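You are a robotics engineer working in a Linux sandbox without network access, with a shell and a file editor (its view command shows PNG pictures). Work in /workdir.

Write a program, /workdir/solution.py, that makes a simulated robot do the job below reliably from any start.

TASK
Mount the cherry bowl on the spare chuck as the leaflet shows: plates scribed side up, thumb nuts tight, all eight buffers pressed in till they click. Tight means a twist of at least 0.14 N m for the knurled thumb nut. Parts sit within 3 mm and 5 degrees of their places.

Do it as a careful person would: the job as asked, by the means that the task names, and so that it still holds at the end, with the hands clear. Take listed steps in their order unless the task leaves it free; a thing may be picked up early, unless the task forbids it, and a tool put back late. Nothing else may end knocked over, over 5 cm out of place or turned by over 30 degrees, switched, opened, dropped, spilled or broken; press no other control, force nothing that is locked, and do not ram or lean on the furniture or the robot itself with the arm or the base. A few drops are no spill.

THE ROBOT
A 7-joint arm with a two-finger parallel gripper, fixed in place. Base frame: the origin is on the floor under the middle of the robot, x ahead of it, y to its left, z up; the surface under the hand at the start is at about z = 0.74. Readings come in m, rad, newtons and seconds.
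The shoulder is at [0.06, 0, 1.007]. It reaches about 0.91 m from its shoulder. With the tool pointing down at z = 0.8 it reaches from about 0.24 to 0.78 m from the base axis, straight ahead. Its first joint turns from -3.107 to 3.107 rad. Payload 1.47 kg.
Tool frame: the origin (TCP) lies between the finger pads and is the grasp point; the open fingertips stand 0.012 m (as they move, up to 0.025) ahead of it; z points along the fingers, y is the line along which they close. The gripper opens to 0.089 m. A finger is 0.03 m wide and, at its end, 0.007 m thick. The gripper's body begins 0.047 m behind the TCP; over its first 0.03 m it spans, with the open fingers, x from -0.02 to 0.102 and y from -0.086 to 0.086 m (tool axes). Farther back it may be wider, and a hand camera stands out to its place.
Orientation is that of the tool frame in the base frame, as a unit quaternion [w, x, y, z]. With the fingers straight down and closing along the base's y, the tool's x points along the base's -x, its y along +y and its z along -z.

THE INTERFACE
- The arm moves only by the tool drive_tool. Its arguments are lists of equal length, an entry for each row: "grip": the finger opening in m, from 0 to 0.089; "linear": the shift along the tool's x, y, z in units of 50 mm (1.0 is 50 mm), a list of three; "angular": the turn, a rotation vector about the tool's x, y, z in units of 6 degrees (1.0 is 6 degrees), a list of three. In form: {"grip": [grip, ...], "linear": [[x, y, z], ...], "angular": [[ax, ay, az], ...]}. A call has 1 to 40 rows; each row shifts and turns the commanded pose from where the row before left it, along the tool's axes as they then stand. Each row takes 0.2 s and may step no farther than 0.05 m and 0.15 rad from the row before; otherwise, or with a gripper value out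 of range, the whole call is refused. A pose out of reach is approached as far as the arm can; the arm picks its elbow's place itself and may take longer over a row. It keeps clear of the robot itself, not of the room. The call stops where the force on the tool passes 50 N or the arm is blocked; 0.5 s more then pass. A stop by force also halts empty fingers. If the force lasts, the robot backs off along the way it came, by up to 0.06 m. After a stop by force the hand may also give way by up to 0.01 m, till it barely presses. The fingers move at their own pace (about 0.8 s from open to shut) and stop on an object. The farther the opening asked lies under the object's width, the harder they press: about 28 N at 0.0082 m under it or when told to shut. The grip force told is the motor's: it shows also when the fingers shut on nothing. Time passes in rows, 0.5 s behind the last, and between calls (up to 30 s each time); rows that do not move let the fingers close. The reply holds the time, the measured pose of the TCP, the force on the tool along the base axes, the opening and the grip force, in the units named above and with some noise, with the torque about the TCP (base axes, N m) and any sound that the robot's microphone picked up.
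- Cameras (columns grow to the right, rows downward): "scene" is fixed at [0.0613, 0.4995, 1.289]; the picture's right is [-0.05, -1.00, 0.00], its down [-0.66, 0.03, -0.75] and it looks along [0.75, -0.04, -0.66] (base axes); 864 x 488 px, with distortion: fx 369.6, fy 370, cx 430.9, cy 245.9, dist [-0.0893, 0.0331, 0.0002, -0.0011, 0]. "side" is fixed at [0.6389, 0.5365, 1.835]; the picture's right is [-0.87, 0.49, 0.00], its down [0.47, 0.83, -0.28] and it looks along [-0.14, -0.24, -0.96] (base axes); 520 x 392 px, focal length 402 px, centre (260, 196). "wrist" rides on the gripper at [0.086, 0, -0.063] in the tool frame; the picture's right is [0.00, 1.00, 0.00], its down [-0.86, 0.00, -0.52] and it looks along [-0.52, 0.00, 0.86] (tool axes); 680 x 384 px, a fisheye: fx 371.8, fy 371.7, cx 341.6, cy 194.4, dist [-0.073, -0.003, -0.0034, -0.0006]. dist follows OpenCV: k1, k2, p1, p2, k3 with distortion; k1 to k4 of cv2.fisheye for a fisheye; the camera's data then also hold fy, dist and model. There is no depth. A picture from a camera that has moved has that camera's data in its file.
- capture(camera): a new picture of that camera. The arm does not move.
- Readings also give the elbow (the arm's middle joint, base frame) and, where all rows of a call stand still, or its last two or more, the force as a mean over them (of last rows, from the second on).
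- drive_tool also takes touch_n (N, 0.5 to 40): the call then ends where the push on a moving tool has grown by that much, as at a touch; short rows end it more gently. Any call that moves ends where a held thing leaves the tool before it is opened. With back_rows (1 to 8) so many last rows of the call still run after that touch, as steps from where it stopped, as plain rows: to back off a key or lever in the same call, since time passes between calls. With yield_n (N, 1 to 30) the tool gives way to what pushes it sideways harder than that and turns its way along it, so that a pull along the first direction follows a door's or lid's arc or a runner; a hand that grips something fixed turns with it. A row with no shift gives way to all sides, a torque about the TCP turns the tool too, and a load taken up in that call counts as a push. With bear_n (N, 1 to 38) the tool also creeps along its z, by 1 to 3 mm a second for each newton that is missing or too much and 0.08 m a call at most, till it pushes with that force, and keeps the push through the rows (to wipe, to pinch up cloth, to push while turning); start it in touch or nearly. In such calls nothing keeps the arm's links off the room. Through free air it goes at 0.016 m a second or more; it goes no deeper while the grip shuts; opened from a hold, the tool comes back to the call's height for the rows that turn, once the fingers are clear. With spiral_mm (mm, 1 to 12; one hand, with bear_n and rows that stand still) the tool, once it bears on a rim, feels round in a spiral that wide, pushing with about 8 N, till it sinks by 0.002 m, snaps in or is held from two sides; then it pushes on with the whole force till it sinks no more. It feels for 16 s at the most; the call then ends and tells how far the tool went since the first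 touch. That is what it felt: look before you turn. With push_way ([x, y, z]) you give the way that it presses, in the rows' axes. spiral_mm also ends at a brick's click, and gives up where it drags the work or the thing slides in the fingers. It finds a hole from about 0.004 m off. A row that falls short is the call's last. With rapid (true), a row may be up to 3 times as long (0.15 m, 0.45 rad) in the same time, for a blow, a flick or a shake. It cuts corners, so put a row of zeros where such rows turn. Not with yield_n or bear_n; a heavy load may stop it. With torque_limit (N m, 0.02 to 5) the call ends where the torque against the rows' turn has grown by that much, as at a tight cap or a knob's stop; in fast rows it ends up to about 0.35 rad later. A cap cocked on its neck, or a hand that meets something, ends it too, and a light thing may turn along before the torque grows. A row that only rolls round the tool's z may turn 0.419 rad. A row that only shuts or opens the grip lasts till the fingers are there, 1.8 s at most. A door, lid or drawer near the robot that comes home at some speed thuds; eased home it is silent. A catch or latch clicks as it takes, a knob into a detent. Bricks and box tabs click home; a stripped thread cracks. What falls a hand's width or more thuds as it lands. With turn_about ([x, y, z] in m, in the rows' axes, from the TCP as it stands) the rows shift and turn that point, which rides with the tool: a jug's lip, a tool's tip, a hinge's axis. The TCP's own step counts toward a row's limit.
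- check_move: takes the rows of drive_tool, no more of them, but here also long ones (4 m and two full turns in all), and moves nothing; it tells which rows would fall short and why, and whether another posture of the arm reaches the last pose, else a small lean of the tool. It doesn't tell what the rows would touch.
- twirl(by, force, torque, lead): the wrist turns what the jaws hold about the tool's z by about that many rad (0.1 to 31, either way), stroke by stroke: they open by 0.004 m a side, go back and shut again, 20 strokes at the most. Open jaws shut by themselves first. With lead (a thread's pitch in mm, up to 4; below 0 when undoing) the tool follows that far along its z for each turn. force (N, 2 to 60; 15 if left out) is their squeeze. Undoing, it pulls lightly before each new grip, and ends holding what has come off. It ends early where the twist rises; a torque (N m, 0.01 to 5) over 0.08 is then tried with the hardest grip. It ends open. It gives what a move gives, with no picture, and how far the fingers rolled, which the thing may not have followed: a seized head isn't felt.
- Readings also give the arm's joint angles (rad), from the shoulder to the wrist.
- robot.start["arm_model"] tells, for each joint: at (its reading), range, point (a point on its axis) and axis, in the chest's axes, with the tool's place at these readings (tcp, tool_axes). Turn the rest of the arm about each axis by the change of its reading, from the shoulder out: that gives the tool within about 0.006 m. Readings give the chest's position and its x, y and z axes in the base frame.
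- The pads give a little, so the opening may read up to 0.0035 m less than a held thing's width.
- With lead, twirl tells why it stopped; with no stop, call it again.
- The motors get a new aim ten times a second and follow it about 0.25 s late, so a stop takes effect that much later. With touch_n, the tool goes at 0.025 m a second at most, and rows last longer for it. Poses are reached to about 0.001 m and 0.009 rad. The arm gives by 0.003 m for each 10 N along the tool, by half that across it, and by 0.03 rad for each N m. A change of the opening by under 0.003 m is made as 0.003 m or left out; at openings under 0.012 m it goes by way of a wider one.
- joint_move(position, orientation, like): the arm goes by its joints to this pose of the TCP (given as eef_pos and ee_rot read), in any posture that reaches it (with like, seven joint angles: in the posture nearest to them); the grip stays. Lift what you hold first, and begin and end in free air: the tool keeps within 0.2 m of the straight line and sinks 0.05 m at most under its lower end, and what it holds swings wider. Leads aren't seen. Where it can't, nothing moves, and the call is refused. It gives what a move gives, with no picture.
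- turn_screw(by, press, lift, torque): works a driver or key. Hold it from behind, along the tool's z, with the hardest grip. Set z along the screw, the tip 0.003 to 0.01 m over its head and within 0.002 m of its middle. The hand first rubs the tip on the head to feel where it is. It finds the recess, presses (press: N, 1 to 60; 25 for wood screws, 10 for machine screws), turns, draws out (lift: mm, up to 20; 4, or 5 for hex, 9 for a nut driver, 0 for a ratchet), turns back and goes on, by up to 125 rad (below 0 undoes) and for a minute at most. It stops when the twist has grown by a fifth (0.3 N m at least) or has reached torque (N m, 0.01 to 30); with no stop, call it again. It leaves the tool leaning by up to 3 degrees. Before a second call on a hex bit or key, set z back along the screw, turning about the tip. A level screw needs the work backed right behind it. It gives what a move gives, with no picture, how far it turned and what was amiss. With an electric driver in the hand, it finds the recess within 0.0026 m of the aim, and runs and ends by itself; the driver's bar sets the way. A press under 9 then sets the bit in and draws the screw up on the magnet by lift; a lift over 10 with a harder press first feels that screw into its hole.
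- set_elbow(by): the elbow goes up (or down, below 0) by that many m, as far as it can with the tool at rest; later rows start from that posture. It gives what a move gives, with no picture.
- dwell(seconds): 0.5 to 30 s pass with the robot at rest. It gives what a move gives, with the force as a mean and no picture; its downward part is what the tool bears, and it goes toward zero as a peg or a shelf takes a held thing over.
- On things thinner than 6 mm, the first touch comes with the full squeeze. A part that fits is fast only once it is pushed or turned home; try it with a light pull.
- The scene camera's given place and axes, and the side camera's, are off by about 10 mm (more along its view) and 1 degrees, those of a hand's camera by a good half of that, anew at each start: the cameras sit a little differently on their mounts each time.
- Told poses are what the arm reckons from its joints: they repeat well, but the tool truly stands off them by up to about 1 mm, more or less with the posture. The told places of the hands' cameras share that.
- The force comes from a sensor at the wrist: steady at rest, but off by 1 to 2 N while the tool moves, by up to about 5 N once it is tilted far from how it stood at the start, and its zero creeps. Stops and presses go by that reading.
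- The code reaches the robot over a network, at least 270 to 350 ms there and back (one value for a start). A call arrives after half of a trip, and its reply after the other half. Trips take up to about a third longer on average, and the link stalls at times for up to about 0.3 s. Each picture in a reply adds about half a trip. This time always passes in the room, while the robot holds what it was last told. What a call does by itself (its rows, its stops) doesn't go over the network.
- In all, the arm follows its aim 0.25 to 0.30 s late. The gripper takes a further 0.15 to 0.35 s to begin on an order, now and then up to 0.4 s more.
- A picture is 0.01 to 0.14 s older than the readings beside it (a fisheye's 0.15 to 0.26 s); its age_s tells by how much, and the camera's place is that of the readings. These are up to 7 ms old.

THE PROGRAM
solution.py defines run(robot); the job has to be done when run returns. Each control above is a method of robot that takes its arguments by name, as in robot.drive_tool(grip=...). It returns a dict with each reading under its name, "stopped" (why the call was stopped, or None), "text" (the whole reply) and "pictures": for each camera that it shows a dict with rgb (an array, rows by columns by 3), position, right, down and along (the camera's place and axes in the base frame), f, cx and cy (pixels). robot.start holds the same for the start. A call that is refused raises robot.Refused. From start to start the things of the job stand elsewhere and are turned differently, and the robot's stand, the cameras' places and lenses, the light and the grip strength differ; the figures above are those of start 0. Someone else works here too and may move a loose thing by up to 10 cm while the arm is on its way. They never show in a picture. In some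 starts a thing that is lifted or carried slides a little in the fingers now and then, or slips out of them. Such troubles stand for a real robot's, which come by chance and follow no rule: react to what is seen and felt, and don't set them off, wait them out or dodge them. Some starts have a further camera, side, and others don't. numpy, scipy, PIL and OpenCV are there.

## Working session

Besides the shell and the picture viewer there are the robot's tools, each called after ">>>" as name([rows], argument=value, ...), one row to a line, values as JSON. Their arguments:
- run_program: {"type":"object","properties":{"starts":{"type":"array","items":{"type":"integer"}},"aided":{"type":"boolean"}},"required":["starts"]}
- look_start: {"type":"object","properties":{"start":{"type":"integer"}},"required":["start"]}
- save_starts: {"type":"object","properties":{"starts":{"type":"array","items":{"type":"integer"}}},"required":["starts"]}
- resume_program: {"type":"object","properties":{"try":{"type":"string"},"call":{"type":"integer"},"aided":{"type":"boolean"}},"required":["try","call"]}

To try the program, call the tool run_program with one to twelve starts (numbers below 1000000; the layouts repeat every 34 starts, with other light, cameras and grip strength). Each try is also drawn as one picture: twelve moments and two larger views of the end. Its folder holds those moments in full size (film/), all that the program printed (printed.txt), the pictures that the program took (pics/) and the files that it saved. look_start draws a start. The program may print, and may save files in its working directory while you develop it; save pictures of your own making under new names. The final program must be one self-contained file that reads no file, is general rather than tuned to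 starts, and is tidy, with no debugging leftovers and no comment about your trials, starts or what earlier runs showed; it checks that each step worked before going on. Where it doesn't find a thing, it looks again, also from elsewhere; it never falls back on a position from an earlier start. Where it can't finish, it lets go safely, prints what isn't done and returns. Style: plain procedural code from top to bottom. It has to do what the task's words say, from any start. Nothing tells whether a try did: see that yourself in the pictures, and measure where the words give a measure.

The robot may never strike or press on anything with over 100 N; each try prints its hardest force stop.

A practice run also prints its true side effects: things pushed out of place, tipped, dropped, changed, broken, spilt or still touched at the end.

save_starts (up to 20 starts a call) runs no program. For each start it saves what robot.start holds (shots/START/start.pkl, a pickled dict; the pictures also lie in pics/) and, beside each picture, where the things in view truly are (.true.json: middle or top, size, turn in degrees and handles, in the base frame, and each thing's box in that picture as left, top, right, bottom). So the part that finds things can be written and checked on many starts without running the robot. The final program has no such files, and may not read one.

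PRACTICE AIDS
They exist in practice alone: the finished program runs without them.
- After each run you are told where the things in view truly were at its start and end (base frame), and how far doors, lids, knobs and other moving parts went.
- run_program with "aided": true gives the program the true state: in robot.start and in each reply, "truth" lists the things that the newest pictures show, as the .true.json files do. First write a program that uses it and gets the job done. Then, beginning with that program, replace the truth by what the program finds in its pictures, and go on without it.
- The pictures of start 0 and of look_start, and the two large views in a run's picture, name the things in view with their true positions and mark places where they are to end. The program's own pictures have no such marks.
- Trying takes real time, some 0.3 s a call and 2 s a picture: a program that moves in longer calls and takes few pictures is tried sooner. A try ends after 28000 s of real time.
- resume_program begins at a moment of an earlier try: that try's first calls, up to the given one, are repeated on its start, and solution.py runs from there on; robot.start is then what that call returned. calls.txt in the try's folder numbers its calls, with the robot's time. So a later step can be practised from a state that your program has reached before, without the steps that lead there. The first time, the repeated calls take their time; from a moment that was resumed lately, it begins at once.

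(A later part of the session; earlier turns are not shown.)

```bash
cd /workdir && ./L | grep -v -E "  drive|snap [0-9]|CHECKPOINT" | cut -c1-150
```

```text
129 #34 counts {'plate': 4, 'nut': 4, 'buffer': 8, 'plug': 1, 'bowl': 1}
148 #38 hover buffer 0.1683 0.9375
156 #43 grip buffer [-0.35, 0.3903, 0.0] [-0.0, -0.0, -0.0] 0.8462
183 #51 hover buffer 0.4047 0.9375
191 #56 grip buffer [-0.3271, 0.2523, 0.0] [-0.0, -0.0, -0.0] 0.68
212 #62 PART plate [0.4439, 0.3642, 0.746] direct
219 #64 hover plate 0.3305 0.7586
227 #69 grip plate [-0.2784, 0.691, -0.4878] [-0.7505, 0.5231, -0.3508] 0.7228
232 #71 grip plate [0.1678, -0.0577, -0.1832] [0.1276, 0.1079, -0.0163] 0.6238
238 #73 touch [0.209, 0.1714, 0.1826]
240 #74 bear [0.209, 0.2714, -0.0174]
244 #77 seated plate [0.7328, 0.3183, 1.7731] [-0.5307, 1.2793, 0.2426] 0.7414
254 #79 PART plate [0.6209, 0.4174, 0.746] direct
260 #81 hover plate 0.3445 0.7845
269 #86 grip plate [0.4125, -0.0007, -0.3348] [0.8559, 0.453, 0.6995] 0.7475
280 #89 grip plate [-0.3979, -0.0897, 0.6368] [0.0527, -0.2494, -0.1134] 0.6768
286 #91 touch [-0.7922, 0.3529, 5.6953]
288 #92 bear [0.0078, 0.1529, -0.5047]
292 #95 seated plate [0.2566, 0.1258, 0.4752] [0.5276, 0.3853, -0.0244] 0.7845
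300 #97 PART plate [0.3798, 0.5238, 0.746] direct
307 #99 hover plate 0.47 0.7931
315 #104 grip plate [-0.5715, -0.0092, -0.3133] [0.9867, 0.2994, 0.4817] 0.72
325 #107 grip plate [-0.1887, -0.2507, 0.7772] [-0.1021, -0.2423, -0.0498] 0.77
331 #109 touch [0.1914, 0.0784, -0.0262]
333 #110 bear [0.0914, 0.1784, -0.0262]
338 #113 seated plate [-0.5524, -0.4856, 1.0988] [0.3735, 0.6234, -0.0185] 0.7845
347 #115 PART plate [0.6181, 0.6269, 0.746] aside
352 #117 hover plate 0.3354 0.6786
361 #122 grip plate [0.3828, -0.8433, -1.8213] [0.3246, 0.953, 1.1462] 0.6774
380 #128 PART plate [0.3837, 0.4248, 0.746] direct
386 #130 hover plate 0.6046 0.8017
395 #135 grip plate [-0.7394, 0.7512, -0.5714] [-0.5952, 0.5595, 0.156] 0.6535
402 #137 grip plate [-0.3395, 0.1988, 0.7494] [-0.0118, -0.5576, 0.2145] 0.703
407 #139 touch [0.2353, -0.0148, 18.2095]
409 #140 bear [-0.6647, -0.1148, 10.9095]
428 #141 spiral [-0.9647, -0.5148, -0.7905]
431 #144 seated plate [-0.486, -0.3923, 1.0061] [-0.5339, 0.7208, 0.5533] 0.7414
440 #146 PART nut [0.4935, 0.4771, 0.747] direct
447 #148 hover nut 0.1762 0.9545
455 #153 grip nut [-0.6067, 0.2626, -0.0] [-0.0, 0.0, -0.0] 1.0
462 #155 grip nut [0.0553, 0.0014, -0.0] [0.0, -0.0, -0.0] 1.0
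467 #157 touch [0.2041, -0.1636, 6.1985]
469 #158 bear [0.2041, -0.0636, 6.1985]
469 #159    twirl 0 {'by': 24, 'force': 15, 'torque': 0.22, 'lead': 1.0} [0.5048, 0.2519, 0.8504] F [-0.2, 0.2, -0.2] gap 0.0324 0.1 ['fingers rolled:
531 #160    twirl 0 {'by': 24, 'force': 15, 'torque': 0.22, 'lead': 1.0} [0.5048, 0.2525, 0.849] F [-0.1, 0.1, -0.3] gap 0.0324 0.0 ['fingers rolled: 
591 #161    twirl 0 {'by': 24, 'force': 15, 'torque': 0.22, 'lead': 1.0} [0.5047, 0.2523, 0.8493] F [0.0, 0.2, -0.3] gap 0.0324 0.0 ['fingers rolled: 
625 #161 nut [-1.2959, -0.5636, 3.1985]
626 #163 seated nut [0.4258, 0.0822, 0.695] [-0.0, -0.0, 0.0] 0.9318
634 #165 PART nut [0.4983, 0.5231, 0.747] direct
640 #167 hover nut 0.5417 0.9773
648 #172 grip nut [-0.3597, 0.2854, -0.0] [-0.0, 0.0, 0.0] 1.0
660 #175 grip nut [0.0626, 0.0017, -0.0] [-0.0, 0.0, -0.0] 1.0
664 #177 touch [0.3637, 0.073, 6.2001]
667 #178 bear [0.2637, 0.073, 6.2001]
667 #179    twirl 0 {'by': 24, 'force': 15, 'torque': 0.22, 'lead': 1.0} [0.465, 0.2126, 0.8497] F [-0.1, 0.3, -0.5] gap 0.0324 0.1 ['fingers rolled: 
729 #180    twirl 0 {'by': 24, 'force': 15, 'torque': 0.22, 'lead': 1.0} [0.4651, 0.2124, 0.8465] F [-0.1, 0.0, -0.4] gap 0.0324 0.0 ['fingers rolled:
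790 #181    twirl 0 {'by': 24, 'force': 15, 'torque': 0.22, 'lead': 1.0} [0.4653, 0.2127, 0.846] F [0.4, 0.2, 0.1] gap 0.0324 0.0 ['fingers rolled: 3.
822 #181 nut [0.7637, 0.573, -0.3999]
824 #183 seated nut [-0.0928, -0.0778, 0.1918] [0.0, -0.0, -0.0] 0.9091
834 #185 PART nut [0.7253, 0.4024, 0.747] aside
840 #187 hover nut 0.4414 0.8409
848 #192 grip nut [0.3157, 0.2948, -0.0] [0.0, 0.0, 0.0] 0.5263
865 #198 PART nut [0.6226, 0.3324, 0.747] direct
872 #200 hover nut 0.4104 0.9091
880 #205 grip nut [-0.4849, 0.2937, -0.0] [0.0, -0.0, -0.0] 0.9444
888 #207 grip nut [-0.0474, 0.0158, -0.0] [0.0, -0.0, -0.0] 0.7778
893 #209 touch [-0.4183, 0.1954, 6.2983]
895 #210 bear [-0.5183, 0.1954, 6.2983]
895 #211    twirl 0 {'by': 24, 'force': 15, 'torque': 0.22, 'lead': 1.0} [0.5055, 0.1728, 0.85] F [0.2, 0.2, -0.1] gap 0.0324 0.1 ['fingers rolled: 17
956 #212    twirl 0 {'by': 24, 'force': 15, 'torque': 0.22, 'lead': 1.0} [0.5055, 0.1724, 0.847] F [0.1, 0.4, -0.2] gap 0.0324 0.1 ['fingers rolled: 1
1026 #213    twirl 0 {'by': 24, 'force': 15, 'torque': 0.22, 'lead': 1.0} [0.5054, 0.1721, 0.8468] F [-0.1, 0.6, -0.1] gap 0.0324 0.1 ['fingers rolled
1049 #213 nut [-0.2183, -0.1046, 0.1983]
1051 #215 seated nut [-0.0021, 0.3505, 0.6505] [-0.0, 0.0, -0.0] 0.75
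1060 #217 PART nut [0.5218, 0.5933, 0.747] aside
1066 #219 hover nut 0.4163 0.9318
1074 #224 grip nut [-0.0174, 0.3428, -0.0] [-0.0, 0.0, -0.0] 0.9459
1096 #231 PART nut [0.3827, 0.393, 0.747] direct
1102 #233 hover nut 0.1302 0.8636
1110 #238 grip nut [-0.5309, 0.3103, -0.0] [0.0, -0.0, -0.0] 0.9167
1119 #241 grip nut [0.0718, 0.0867, 0.0] [-0.0, -0.0, -0.0] 0.6667
1123 #243 touch [-0.2057, 0.5241, 5.9983]
1126 #244 bear [-0.3057, 0.4241, 5.9983]
1126 #245    twirl 0 {'by': 24, 'force': 15, 'torque': 0.22, 'lead': 1.0} [0.5449, 0.2121, 0.8496] F [-0.2, 0.4, -0.3] gap 0.0324 0.2 ['fingers rolled
1195 #246    twirl 0 {'by': 24, 'force': 15, 'torque': 0.22, 'lead': 1.0} [0.5449, 0.2124, 0.8476] F [0.2, 0.4, -0.2] gap 0.0324 0.1 ['fingers rolled:
1255 #247    twirl 0 {'by': 24, 'force': 15, 'torque': 0.22, 'lead': 1.0} [0.5448, 0.2125, 0.8474] F [0.2, 0.1, -0.2] gap 0.0324 0.0 ['fingers rolled:
1279 #247 nut [-0.6057, 0.3241, 0.7983]
1281 #249 seated nut [-0.2767, -0.1091, 0.1094] [0.0, -0.0, -0.0] 0.7955
1289 #251 PART buffer [0.6397, 0.1715, 0.749] direct
1298 #252 SETBACK the arm did not get to its goal (stopped in row 33: the force on the tool passed its limit at 50 N (the readings are from after the 
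1310 #255 PART buffer [0.6402, 0.1716, 0.749] direct
1320 #257 hover buffer 0.6883 0.8125
1322 #258 SETBACK the fingers met something on their way down
1333 #261 PART buffer [0.3536, 0.2117, 0.749] direct
1339 #263 hover buffer 0.6439 0.8125
1347 #268 grip buffer [-0.6389, 0.9385, 0.0] [-0.0, 0.0, 0.0] 0.5312
1356 #270 grip buffer [-0.1782, -0.4639, -0.0] [-0.0, -0.0, -0.0] 0.2727
1360 #272 touch [-0.3211, 0.3225, 9.2872]
1362 #273 bear [-1.2211, 0.1225, 4.8872]
1380 #274 spiral [-2.9211, 0.6225, 0.5872]
1383 #275 press 18 [-3.0211, 0.1225, 0.1872]
1385 #276 press 28 [-3.3211, -0.6775, -0.2128]
1388 #277 press 38 [-3.2211, -0.5775, -0.7128]
1393 #281 seated buffer [-0.1535, 0.4939, -0.5164] [-0.0, 0.0, -0.0] 0.8958
1404 #283 PART buffer [0.3506, 0.301, 0.749] direct
1409 #285 hover buffer 0.3704 0.7917
1417 #290 grip buffer [-0.5855, 0.5698, 0.0] [-0.0, 0.0, -0.0] 0.4
1426 #292 grip buffer [0.0113, 2.1084, 0.0] [-0.0, -0.0, -0.0] 0.2258
1430 #294 touch [-0.7035, 0.2036, 8.6233]
1433 #295 bear [-1.0035, -0.4964, 1.7233]
1436 #296 press 18 [-0.5035, -0.6964, 0.9233]
1438 #297 press 28 [-0.5035, -0.5964, -0.2767]
1443 #301 seated buffer [-1.1545, 0.1411, -0.2737] [-0.0, 0.0, -0.0] 0.8333
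1452 #303 PART buffer [0.5813, -0.2073, 0.749] direct
1462 #305 hover buffer 0.3898 0.75
1470 #310 grip buffer [-0.2601, 0.9061, 0.0] [-0.0, 0.0, 0.0] 0.5333
1482 #313 grip buffer [-0.1941, -1.3937, 0.0] [0.0, 0.0, 0.0] 0.3704
1487 #315 touch [-0.2517, 0.0384, 1.6642]
1490 #316 bear [0.1483, 0.3384, 1.5642]
1492 #317 press 18 [-0.0517, 0.4384, -0.1358]
1498 #321 seated buffer [-0.6967, -0.2137, -0.4699] [-0.0, 0.0, -0.0] 0.8542
1511 #324 PART buffer [0.6306, 0.1232, 0.749] aside
1518 #326 hover buffer 0.2719 0.9375
1526 #331 grip buffer [-0.6835, 0.5082, 0.0] [-0.0, -0.0, -0.0] 0.4643
1546 #337 PART buffer [0.4121, 0.364, 0.749] direct
1562 #340 hover buffer 0.8035 0.75
1570 #345 grip buffer [-0.3798, 0.7432, 0.0] [-0.0, 0.0, 0.0] 0.4333
1582 #348 grip buffer [-0.0165, 0.2791, 0.0] [-0.0, 0.0, 0.0] 0.2727
1587 #350 touch [0.5961, 0.2575, 8.1054]
1589 #351 bear [0.4961, 0.5575, 1.3054]
1592 #352 press 18 [0.8961, 0.4575, -0.2946]
1597 #356 seated buffer [0.4623, -0.2727, -0.5327] [-0.0, 0.0, -0.0] 0.7917
1610 #359 PART buffer [0.6662, 0.0231, 0.749] aside
1619 #361 hover buffer 0.4611 0.75
1628 #366 grip buffer [-0.2117, 0.8743, 0.0] [-0.0, 0.0, -0.0] 0.3214
1646 #372 PART buffer [0.5295, -0.1779, 0.749] direct
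1656 #374 hover buffer 0.3742 0.75
1664 #379 grip buffer [-0.5055, 0.6362, 0.0] [-0.0, 0.0, 0.0] 0.4667
1681 #383 grip buffer [-0.0362, -1.4436, 0.0] [0.0, 0.0, -0.0] 0.4348
1686 #385 touch [0.7118, -0.2858, 1.5395]
1688 #386 bear [0.4118, -0.1858, 1.2395]
1691 #387 press 18 [0.1118, -0.1858, 0.6395]
1693 #388 press 28 [0.1118, -0.4858, -0.5605]
1699 #392 seated buffer [0.7114, 0.346, -0.4178] [-0.0, 0.0, -0.0] 0.8542
1714 #395 PART buffer [0.6867, -0.1363, 0.749] aside
1722 #397 hover buffer 0.424 0.9167
1729 #402 grip buffer [-0.675, 0.2094, 0.0] [-0.0, -0.0, -0.0] 0.4615
1748 #408 PART buffer [0.5296, -0.1768, 0.749] direct
1761 #411 hover buffer 0.7914 0.8125
1769 #416 grip buffer [-0.524, 0.4648, 0.0] [-0.0, 0.0, 0.0] 0.4839
1781 #419 grip buffer [-0.0612, 0.4339, 0.0] [0.0, 0.0, 0.0] 0.2812
1786 #421 touch [0.3161, -0.1433, 1.4986]
1788 #422 bear [0.8161, -0.0433, 1.3986]
1791 #423 press 18 [0.7161, 0.2567, 0.1986]
1796 #427 seated buffer [0.0022, -0.4632, -0.5848] [-0.0, 0.0, -0.0] 0.875
1817 #431 PART buffer [0.7543, -0.1421, 0.749] aside
1838 #435 hover buffer 1.3318 0.8333
1846 #440 grip buffer [-0.3472, 1.1013, 0.0] [-0.0, 0.0, -0.0] 0.8919
1870 #447 PART buffer [0.5313, -0.1798, 0.749] direct
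1881 #449 hover buffer 0.5307 0.7917
1888 #454 grip buffer [-0.3918, 0.8831, 0.0] [-0.0, 0.0, 0.0] 0.5758
1888 #454 SETBACK the buffer lies badly in the fingers
1912 #462 PART buffer [0.6403, 0.1715, 0.749] direct
1922 #464 hover buffer 0.8761 0.8333
1924 #465 SETBACK the fingers met something on their way down
1935 #468 PART buffer [0.6401, 0.1715, 0.749] direct
1945 #470 hover buffer 0.7179 0.7083
1947 #471 SETBACK the fingers met something on their way down
1957 #474 PART buffer [0.5314, -0.1772, 0.749] direct
1962 #476 hover buffer 0.2368 0.7708
1970 #481 grip buffer [-0.3004, 0.8056, 0.0] [-0.0, 0.0, 0.0] 0.4848
1983 #484 grip buffer [-0.3048, -1.6973, 0.0] [0.0, 0.0, 0.0] 0.4583
1987 #486 touch [0.1265, 0.0463, 9.0679]
1990 #487 bear [0.2265, -0.2537, 8.5679]
1993 #488 spiral [-0.2735, -0.9537, 1.4679]
1995 #489 press 18 [-0.1735, -1.0537, 0.3679]
2001 #493 seated buffer [0.5548, 0.3041, -0.4293] [-0.0, 0.0, -0.0] 0.8542
2016 #496 PART buffer [0.6401, 0.1715, 0.749] aside
2024 #498 hover buffer 0.5575 0.8125
2027 #499 SETBACK the fingers met something on their way down
2035 #502 PART buffer [0.6398, 0.1713, 0.749] aside
2044 #504 hover buffer 0.3339 0.8542
2052 #509 grip buffer [-0.2874, 0.3822, 0.0] [-0.0, 0.0, 0.0] 0.8667
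2079 #515 PART buffer [0.6378, 0.173, 0.749] aside
2091 #517 hover buffer 0.7061 0.8125
2099 #522 grip buffer [-0.1612, -0.7049, 0.0] [-0.0, 0.0, 0.0] 0.8158
2123 #528 PART buffer [0.6384, 0.1722, 0.749] aside
2133 #530 hover buffer 0.7188 0.8542
2142 #535 grip buffer [-0.3618, 1.0701, -0.0] [-0.0, 0.0, 0.0] 0.9722
2167 #541 PART buffer [0.6379, 0.1717, 0.749] aside
2176 #543 hover buffer 0.3506 0.875
2179 #544 SETBACK the fingers met something on their way down
2188 #547 PART buffer [0.6379, 0.1713, 0.749] aside
2198 #549 hover buffer 0.3775 0.7708
2206 #554 grip buffer [-0.3145, 1.0882, -0.0] [-0.0, 0.0, -0.0] 0.9429
2235 #560 PART buffer [0.6381, 0.17, 0.749] aside
2249 #563 hover buffer 0.7098 0.8542
2252 #564 SETBACK the fingers met something on their way down
2264 #568 PART buffer [0.6376, 0.1703, 0.749] aside
2276 #571 hover buffer 0.7745 0.6667
2284 #576 grip buffer [-0.4822, -0.7133, 0.0] [0.0, 0.0, 0.0] 0.8158
2310 #582 PART buffer [0.6382, 0.1703, 0.749] aside
2320 #584 hover buffer 0.4869 0.75
2328 #589 grip buffer [-0.1982, 1.068, 0.0] [-0.0, 0.0, -0.0] 0.9167
2354 #595 PART buffer [0.6383, 0.1701, 0.749] aside
2364 #597 hover buffer 0.5809 0.7917
2372 #602 grip buffer [-0.0978, 1.1064, -0.0] [-0.0, 0.0, 0.0] 0.8889
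2398 #608 PART buffer [0.6386, 0.1693, 0.749] aside
2407 #610 hover buffer 0.1628 0.8125
2410 #611 SETBACK the fingers met something on their way down
2418 #614 PART buffer [0.6388, 0.1693, 0.749] aside
2427 #616 hover buffer 0.502 0.6667
2430 #617 SETBACK the fingers met something on their way down
2438 #620 PART buffer [0.6383, 0.1693, 0.749] aside
2447 #622 hover buffer 0.7429 0.8333
2455 #627 grip buffer [-0.3068, -0.5537, 0.0] [0.0, 0.0, -0.0] 0.8158
2479 #633 PART buffer [0.6381, 0.169, 0.749] aside
2487 #635 hover buffer 0.2466 0.8542
2490 #636 SETBACK the fingers met something on their way down
2498 #639 PART buffer [0.6382, 0.1688, 0.749] aside
2507 #641 hover buffer 0.6224 0.7708
2515 #646 grip buffer [0.0628, -0.6146, 0.0] [0.0, 0.0, 0.0] 0.8378
2538 #652 PART buffer [0.6379, 0.1686, 0.749] aside
2552 #655 hover buffer 0.4499 0.9583
2555 #656 SETBACK the fingers met something on their way down
2562 #659 PART buffer [0.6375, 0.1686, 0.749] aside
2570 #661 hover buffer 0.4968 0.875
2573 #662 SETBACK the fingers met something on their way down
2581 #665 PART buffer [0.6377, 0.1686, 0.749] aside
2589 #667 hover buffer 0.4877 0.9167
2593 #668 SETBACK the fingers met something on their way down
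2601 #671 PART buffer [0.6378, 0.1684, 0.749] aside
2609 #673 hover buffer 0.621 0.7917
2612 #674 SETBACK the fingers met something on their way down
2621 #677 PART buffer [0.6373, 0.1686, 0.749] aside
2628 #679 hover buffer 0.4392 0.9167
2630 #680 SETBACK the fingers met something on their way down
2638 #683 PART buffer [0.6374, 0.1687, 0.749] aside
2644 #685 hover buffer 0.3319 0.9375
2647 #686 SETBACK the fingers met something on their way down
2655 #689 PART buffer [0.6371, 0.1685, 0.749] aside
2661 #691 hover buffer 0.6687 1.0
2664 #692 SETBACK the fingers met something on their way down
2672 #695 PART buffer [0.6374, 0.1687, 0.749] aside
2679 #697 hover buffer 0.2715 0.8542
2682 #698 SETBACK the fingers met something on their way down
2689 #701 PART buffer [0.6375, 0.1685, 0.749] aside
2699 #703 hover buffer 0.4287 0.7708
2707 #708 grip buffer [-0.4732, -0.7, 0.0] [-0.0, -0.0, 0.0] 0.8378
2728 #712 Traceback (most recent call last):
  File "solution.py", line 1398, in run
    assemble(robot)
    ~~~~~~~~^^^^^^^
  File "solution.py", line 1345, in assemble
    raise Failed("%d of the %ss could not be seated" % (len(free_seats(kind)), kind))
<run_path>.Failed: 1 of the buffers could not be seated
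```

```bash
cd /workdir && ls && wc -l parts/* dev/*.py && cat build.sh L && cat parts/10_base.py parts/15_parts.py parts/20_arm.py parts/25_clear.py
```

```text
L
build.sh
dev
parts
pics
runs
shots
solution.py
start0
tmp
tools.py
   83 parts/10_base.py
   45 parts/15_parts.py
   48 parts/20_arm.py
   88 parts/25_clear.py
   79 parts/30_cam.py
  147 parts/35_fit.py
  117 parts/40_move.py
  132 parts/50_find.py
  208 parts/60_survey.py
  111 parts/70_grasp.py
  199 parts/80_handle.py
   96 parts/90_job.py
   18 dev/cam.py
   14 dev/e1.py
   18 dev/e2.py
   55 dev/e3.py
   52 dev/e4.py
   69 dev/e5.py
   13 dev/full.py
   35 dev/hooks.py
   49 dev/load.py
   24 dev/stats.py
   32 dev/t1.py
   47 dev/t2.py
   33 dev/t3.py
   41 dev/t4.py
   25 dev/t5.py
   12 dev/t6.py
   26 dev/t7.py
   13 dev/t8.py
   22 dev/t9.py
 1951 total
#!/bin/bash
# build.sh [experiment]: joins the parts into solution.py
cd /workdir
if [ -n "$1" ]; then cat parts/*.py dev/hooks.py $1 > solution.py; else cat parts/*.py > solution.py; fi
python3 -c "import ast;ast.parse(open('solution.py').read())"
#!/bin/bash
d=${1:-$(ls -d /workdir/runs/* | tail -1)}; [ -d "$d" ] || d=$(ls -d /workdir/runs/$1*|tail -1)
sed -e 's/; the commanded pose[^]]*//' -e 's/ M \[[^]]*\]//' -e 's/: the force on the tool changed by as much as was asked/ TOUCH/' -e 's/ q \[[^]]*\]//' $d/log.txt | cut -c1-${W:-260}
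"""Mounts the cherry bowl on the spare chuck: plates, thumb nuts, buffers, plug, bowl."""
import cv2
import numpy as np
from scipy.optimize import least_squares, minimize
from scipy.spatial.transform import Rotation

MM = 0.001
DEG = np.pi / 180
UP = np.array([0.0, 0.0, 1.0])
BENCH = 0.74
OPEN = 0.089

state = {}


class Failed(Exception):
    """A step cannot be done."""


class Setback(Exception):
    """Something went amiss that another try may put right."""


# ---------------------------------------------------------------- poses

def pose(place=(0, 0, 0), turn=(0, 0, 0)):
    T = np.eye(4)
    T[:3, :3] = Rotation.from_rotvec(turn).as_matrix()
    T[:3, 3] = place
    return T


def flat(x, y, z, yaw=0.0):
    return pose((x, y, z), (0, 0, yaw))


def hand(place, yaw, tilt=0.0):
    """Tool pose with the camera's side toward yaw; a tilt above 0 lifts that side."""
    return flat(*place, yaw) @ pose(turn=(0, -tilt, 0)) @ pose(turn=(np.pi, 0, 0))


def moved(T, shift):
    T = T.copy()
    T[:3, 3] += shift
    return T


def apply(T, points):
    return np.asarray(points) @ T[:3, :3].T + T[:3, 3]


def inverse(T):
    return np.linalg.inv(T)


def turn_of(T):
    return Rotation.from_matrix(T[:3, :3]).as_rotvec()


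def yaw_of(T):
    return np.arctan2(T[1, 0], T[0, 0])


def way(yaw):
    return np.array([np.cos(yaw), np.sin(yaw), 0.0])


def wrap(angle, period=2 * np.pi):
    return (angle + period / 2) % period - period / 2


def apart(a, b):
    return float(np.hypot(a[0] - b[0], a[1] - b[1]))


def between(A, B, share):
    T = A @ pose(turn=share * turn_of(inverse(A) @ B))
    T[:3, 3] = A[:3, 3] + share * (B[:3, 3] - A[:3, 3])
    return T


def grid(xs, ys, zs):
    return np.stack(np.meshgrid(xs, ys, zs), -1).reshape(-1, 3).astype(float)


# ---------------------------------------------------------------- the parts' measures
# Frames, z up as mounted. Chuck: on its axis, level with the jaws' tops. Plate: under the middle of
# its arcs, x toward the outer arc. Buffer: at its shoulder. Leaflet: at its foot, x toward its back.
# The others: under their middles.

JAW_HEIGHT = 0.066
PLATE_INNER, PLATE_OUTER, PLATE_THICK = 0.028, 0.084, 0.012
STUD_RADIUS, DOWEL_RADIUS, BUFFER_RADIUS = 0.04, 0.06, 0.074
STUD_HEIGHT, PIN_LENGTH, SPIGOT_LENGTH = 0.021, 0.009, 0.01
LEAFLET_LEAN, LEAFLET_HALF, LEAFLET_LENGTH = 32 * DEG, 0.217, 0.3
RACK_SIZE = (0.045, 0.095, 0.018)
COUNTS = {"plate": 4, "nut": 4, "buffer": 8, "plug": 1, "bowl": 1}
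SPACING = {"plate": 0.035, "nut": 0.015, "buffer": 0.012, "plug": 0.02, "bowl": 0.06}
LEAST_SCORE = {"plate": 0.55, "nut": 0.48, "buffer": 0.45, "plug": 0.42, "bowl": 0.35}

# Radius and height of the rings that make up each round part's outside.
PROFILES = {
    "nut": [(0.011, 0), (0.011, 0.014)],
    "buffer": [(0.009, 0), (0.009, 0.017), (0.0065, 0.022)],
    "plug": [(0.014, 0.012), (0.014, 0.07)],
    "bowl": [(0.064 * np.cos(a), 0.049 * np.sin(a)) for a in np.arange(0, 71, 10) * DEG],
}


def drum(radius, low, high, at=(0, 0)):
    return "drum", pose((at[0], at[1], (low + high) / 2)), (radius, radius, (high - low) / 2)


SOLIDS = {
    "plate": [("sector", *drum(PLATE_OUTER, 0, PLATE_THICK)[1:])],
    "nut": [drum(0.011, 0, 0.014)],
    "buffer": [drum(0.009, 0, 0.022), drum(0.003, -PIN_LENGTH, 0)],
    "plug": [drum(0.014, 0.01, 0.07), drum(0.01, 0, 0.01)],
    "bowl": [drum(0.064, 0, 0.022), drum(0.057, 0, 0.033), drum(0.047, 0, 0.042), drum(0.034, 0, 0.046),
             drum(0.022, 0, 0.058)],
    "chuck": [drum(0.06, -JAW_HEIGHT, -0.057), drum(0.048, -JAW_HEIGHT, -0.006),
              ("box", pose((0, 0, -0.003)), (0.07, 0.016, 0.003)), ("box", pose((0, 0, -0.003)), (0.016, 0.07, 0.003))]
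             + [drum(0.003, 0, STUD_HEIGHT, STUD_RADIUS * way(k * np.pi / 2)) for k in range(4)],
    "rack": [("box", pose((0, 0, 0.009)), (RACK_SIZE[0], RACK_SIZE[1], 0.009))],
    "leaflet": [("box", pose(turn=(0, LEAFLET_LEAN, 0)) @ pose((0.08, 0, LEAFLET_LENGTH / 2)),
                 (0.082, LEAFLET_HALF + 0.002, LEAFLET_LENGTH / 2 + 0.003))],
    "column": [drum(0.09, 0, 0.34)],
}


# ---------------------------------------------------------------- the arm's kinematics

def arm_frames(q):
    """Joint points, joint axes and tool poses for rows of joint angles."""
    model = state["model"]
    R = np.tile(np.eye(3), (len(q), 1, 1))
    t = np.tile(model["chest"], (len(q), 1))
    points, axes = [], []
    for k in range(7):
        points.append(R @ model["point"][k] + t)
        axes.append(R @ model["axis"][k])
        R = R @ Rotation.from_rotvec(np.outer(q[:, k] - model["at"][k], model["axis"][k])).as_matrix()
        t = points[k] - R @ model["point"][k]
    T = np.tile(np.eye(4), (len(q), 1, 1))
    T[:, :3, :3] = R @ model["tool_axes"].T
    T[:, :3, 3] = R @ model["tcp"] + t
    return np.stack(points, 1), np.stack(axes, 1), T


def bearing(place):
    shoulder = state["model"]["point"][0]
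    return np.arctan2(place[..., 1] - shoulder[1], place[..., 0] - shoulder[0])


def postures(goals):
    """Elbow-up joint angles for tool poses, and how much room the joints have there (below 0: none)."""
    goals = np.asarray(goals)
    q = np.tile([0.0, 0.3, 0.0, 1.8, 0.0, 1.1, 0.0], (len(goals), 1))
    q[:, 0] = bearing(goals[:, :3, 3])
    weight = np.array([1, 1, 0.3, 1, 1, 1, 0])
    for _ in range(40):
        points, axes, T = arm_frames(q)
        z, z_goal = T[:, :3, 2], goals[:, :3, 2]
        miss = np.hstack([goals[:, :3, 3] - T[:, :3, 3], 0.3 * (z_goal - z)])
        J = np.concatenate([np.cross(axes, T[:, None, :3, 3] - points), 0.3 * np.cross(axes, z[:, None])], 2)
        J = J * weight[:, None]
        pull = np.linalg.solve(J.transpose(0, 2, 1) @ J + 2e-4 * np.eye(6), miss[..., None])
        step = (J @ pull)[..., 0] * weight
        q += step / np.maximum(1, np.abs(step).max(1, keepdims=True) / 0.25)
        q[:, 3] = np.minimum(q[:, 3], 3.1)
    x_goal = goals[:, :3, 0]
    q[:, 6] = np.arctan2((x_goal * T[:, :3, 1]).sum(1), (x_goal * T[:, :3, 0]).sum(1))
    stretch = np.linalg.norm(points[:, 5] - points[:, 1], axis=1)
    room = np.min([2.9 - np.abs(q[:, 6]), 2.2 - np.abs(q[:, 4]), 3.0 - q[:, 3], q[:, 5] - 0.12,
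                   2.6 - q[:, 5], 10 * (0.6465 - stretch)], 0)
    return q, np.where(np.linalg.norm(miss, axis=1) < 1 * MM, room, -1.0)


# ---------------------------------------------------------------- clearance

def solids(thing):
    """A thing's simple solids: shape, pose and half sizes."""
    return [(shape, thing["T"] @ T, half) for shape, T, half in SOLIDS[thing["kind"]]]


def obstacles(*ignored):
    return [solid for thing in state["things"] if not any(thing is other for other in ignored)
            for solid in solids(thing)]


def distances(points, obstacle_list):
    """Signed distance from each point to the nearest solid, 0.1 m at the most."""
    nearest = np.full(len(points), 0.1)
    squares = (points ** 2).sum(1)
    for shape, T, half in obstacle_list:
        middle = T[:3, 3]
        near = np.flatnonzero(squares - 2 * points @ middle + middle @ middle < (np.linalg.norm(half) + 0.1) ** 2)
        local = (points[near] - middle) @ T[:3, :3]
        over = np.abs(local) - half
        if shape != "box":
            radius = np.hypot(local[:, 0], local[:, 1])
            over[:, 0], over[:, 1] = radius - half[0], -1
            if shape == "sector":
                over[:, 1] = np.maximum(PLATE_INNER - radius, (np.abs(local[:, 1]) - local[:, 0]) / np.sqrt(2))
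        away = np.linalg.norm(np.maximum(over, 0), axis=1) + np.minimum(over.max(1), 0)
        nearest[near] = np.minimum(nearest[near], away)
    return nearest


def finger_points(gap):
    tip, inner = tip_reach(gap), gap / 2
    across = np.linspace(-0.016, 0.016, 7)
    one = np.vstack([grid(across, inner + np.array([0, 0.007]), tip - np.array([0, 0.005, 0.01, 0.02, 0.03, 0.04])),
                     grid(across[::2], [inner + 0.014], tip - np.array([0.012, 0.024])),
                     grid(across[::3], [inner + 0.019], tip - np.array([0.036, 0.046])),
                     grid(across[::3], inner + np.array([0.028, 0.04]), tip - np.array([0.053, 0.068]))])
    return np.vstack([one, one * [1, -1, 1]])


def body_points():
    palm = [grid(np.linspace(-x, x, 4), np.linspace(-y, y, 7), [z])
            for x, y, z in ((0.02, 0.04, -0.047), (0.026, 0.048, -0.067), (0.031, 0.05, -0.09),
                            (0.035, 0.048, -0.115), (0.038, 0.04, -0.14))]
    camera = [grid([x], [-0.02, 0, 0.02], [z]) for x, z in ((0.096, -0.056), (0.076, -0.068), (0.104, -0.07),
              (0.112, -0.085), (0.09, -0.1), (0.07, -0.105), (0.055, -0.115))]
    return np.vstack(palm + camera + [grid([-0.056, -0.043], [-0.02, 0, 0.02], [-0.078, -0.1, -0.12])])


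def hand_points(gap, load=True):
    """Points on the hand and, with load, on what it holds, in the tool frame."""
    points = [finger_points(gap), body_points()]
    if load and state["held"]:
        points.append(apply(state["held"]["in_hand"], outline_points(state["held"]["kind"])))
    return np.vstack(points)


def outline_points(kind):
    """Points on the upper and lower edges of a part's solids, in its own frame."""
    points = []
    for shape, T, half in SOLIDS[kind]:
        angles = np.linspace(-45, 45, 13) * DEG if shape == "sector" else np.arange(16) * np.pi / 8
        for radius in (PLATE_INNER, 0.055, half[0]) if shape == "sector" else half[:1]:
            points += [T[:3, 3] + radius * way(a) + z * UP for a in angles for z in (-half[2], half[2])]
    return np.array(points)


def arm_clearance(q, obstacle_list):
    """Least distance from the wrist and forearm to the bench and the solids, for rows of joint angles."""
    points, axes, T = arm_frames(q)
    balls = np.stack([T[:, :3, 3] - d * T[:, :3, 2] for d in (0.165, 0.2, 0.235, 0.27)]
                     + [points[:, 5] - d * axes[:, 4] for d in (0, 0.05, 0.1, 0.15)], 1)
    room = np.minimum(distances(balls.reshape(-1, 3), obstacle_list).reshape(len(q), -1), balls[..., 2] - BENCH)
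    return (room - [0.042, 0.045, 0.055, 0.055, 0.065, 0.055, 0.05, 0.05]).min(1)


def clearance(poses, points, obstacle_list):
    """Least distance from the points to the solids, for each pose of the points' frame."""
    placed_points = np.concatenate([apply(T, points) for T in poses])
    return distances(placed_points, obstacle_list).reshape(len(poses), -1).min(1)


def lifted(T, height, points):
    """The pose raised till none of its points is under this height above the bench."""
    return moved(T, max(0, BENCH + height - apply(T, points)[:, 2].min()) * UP)
```

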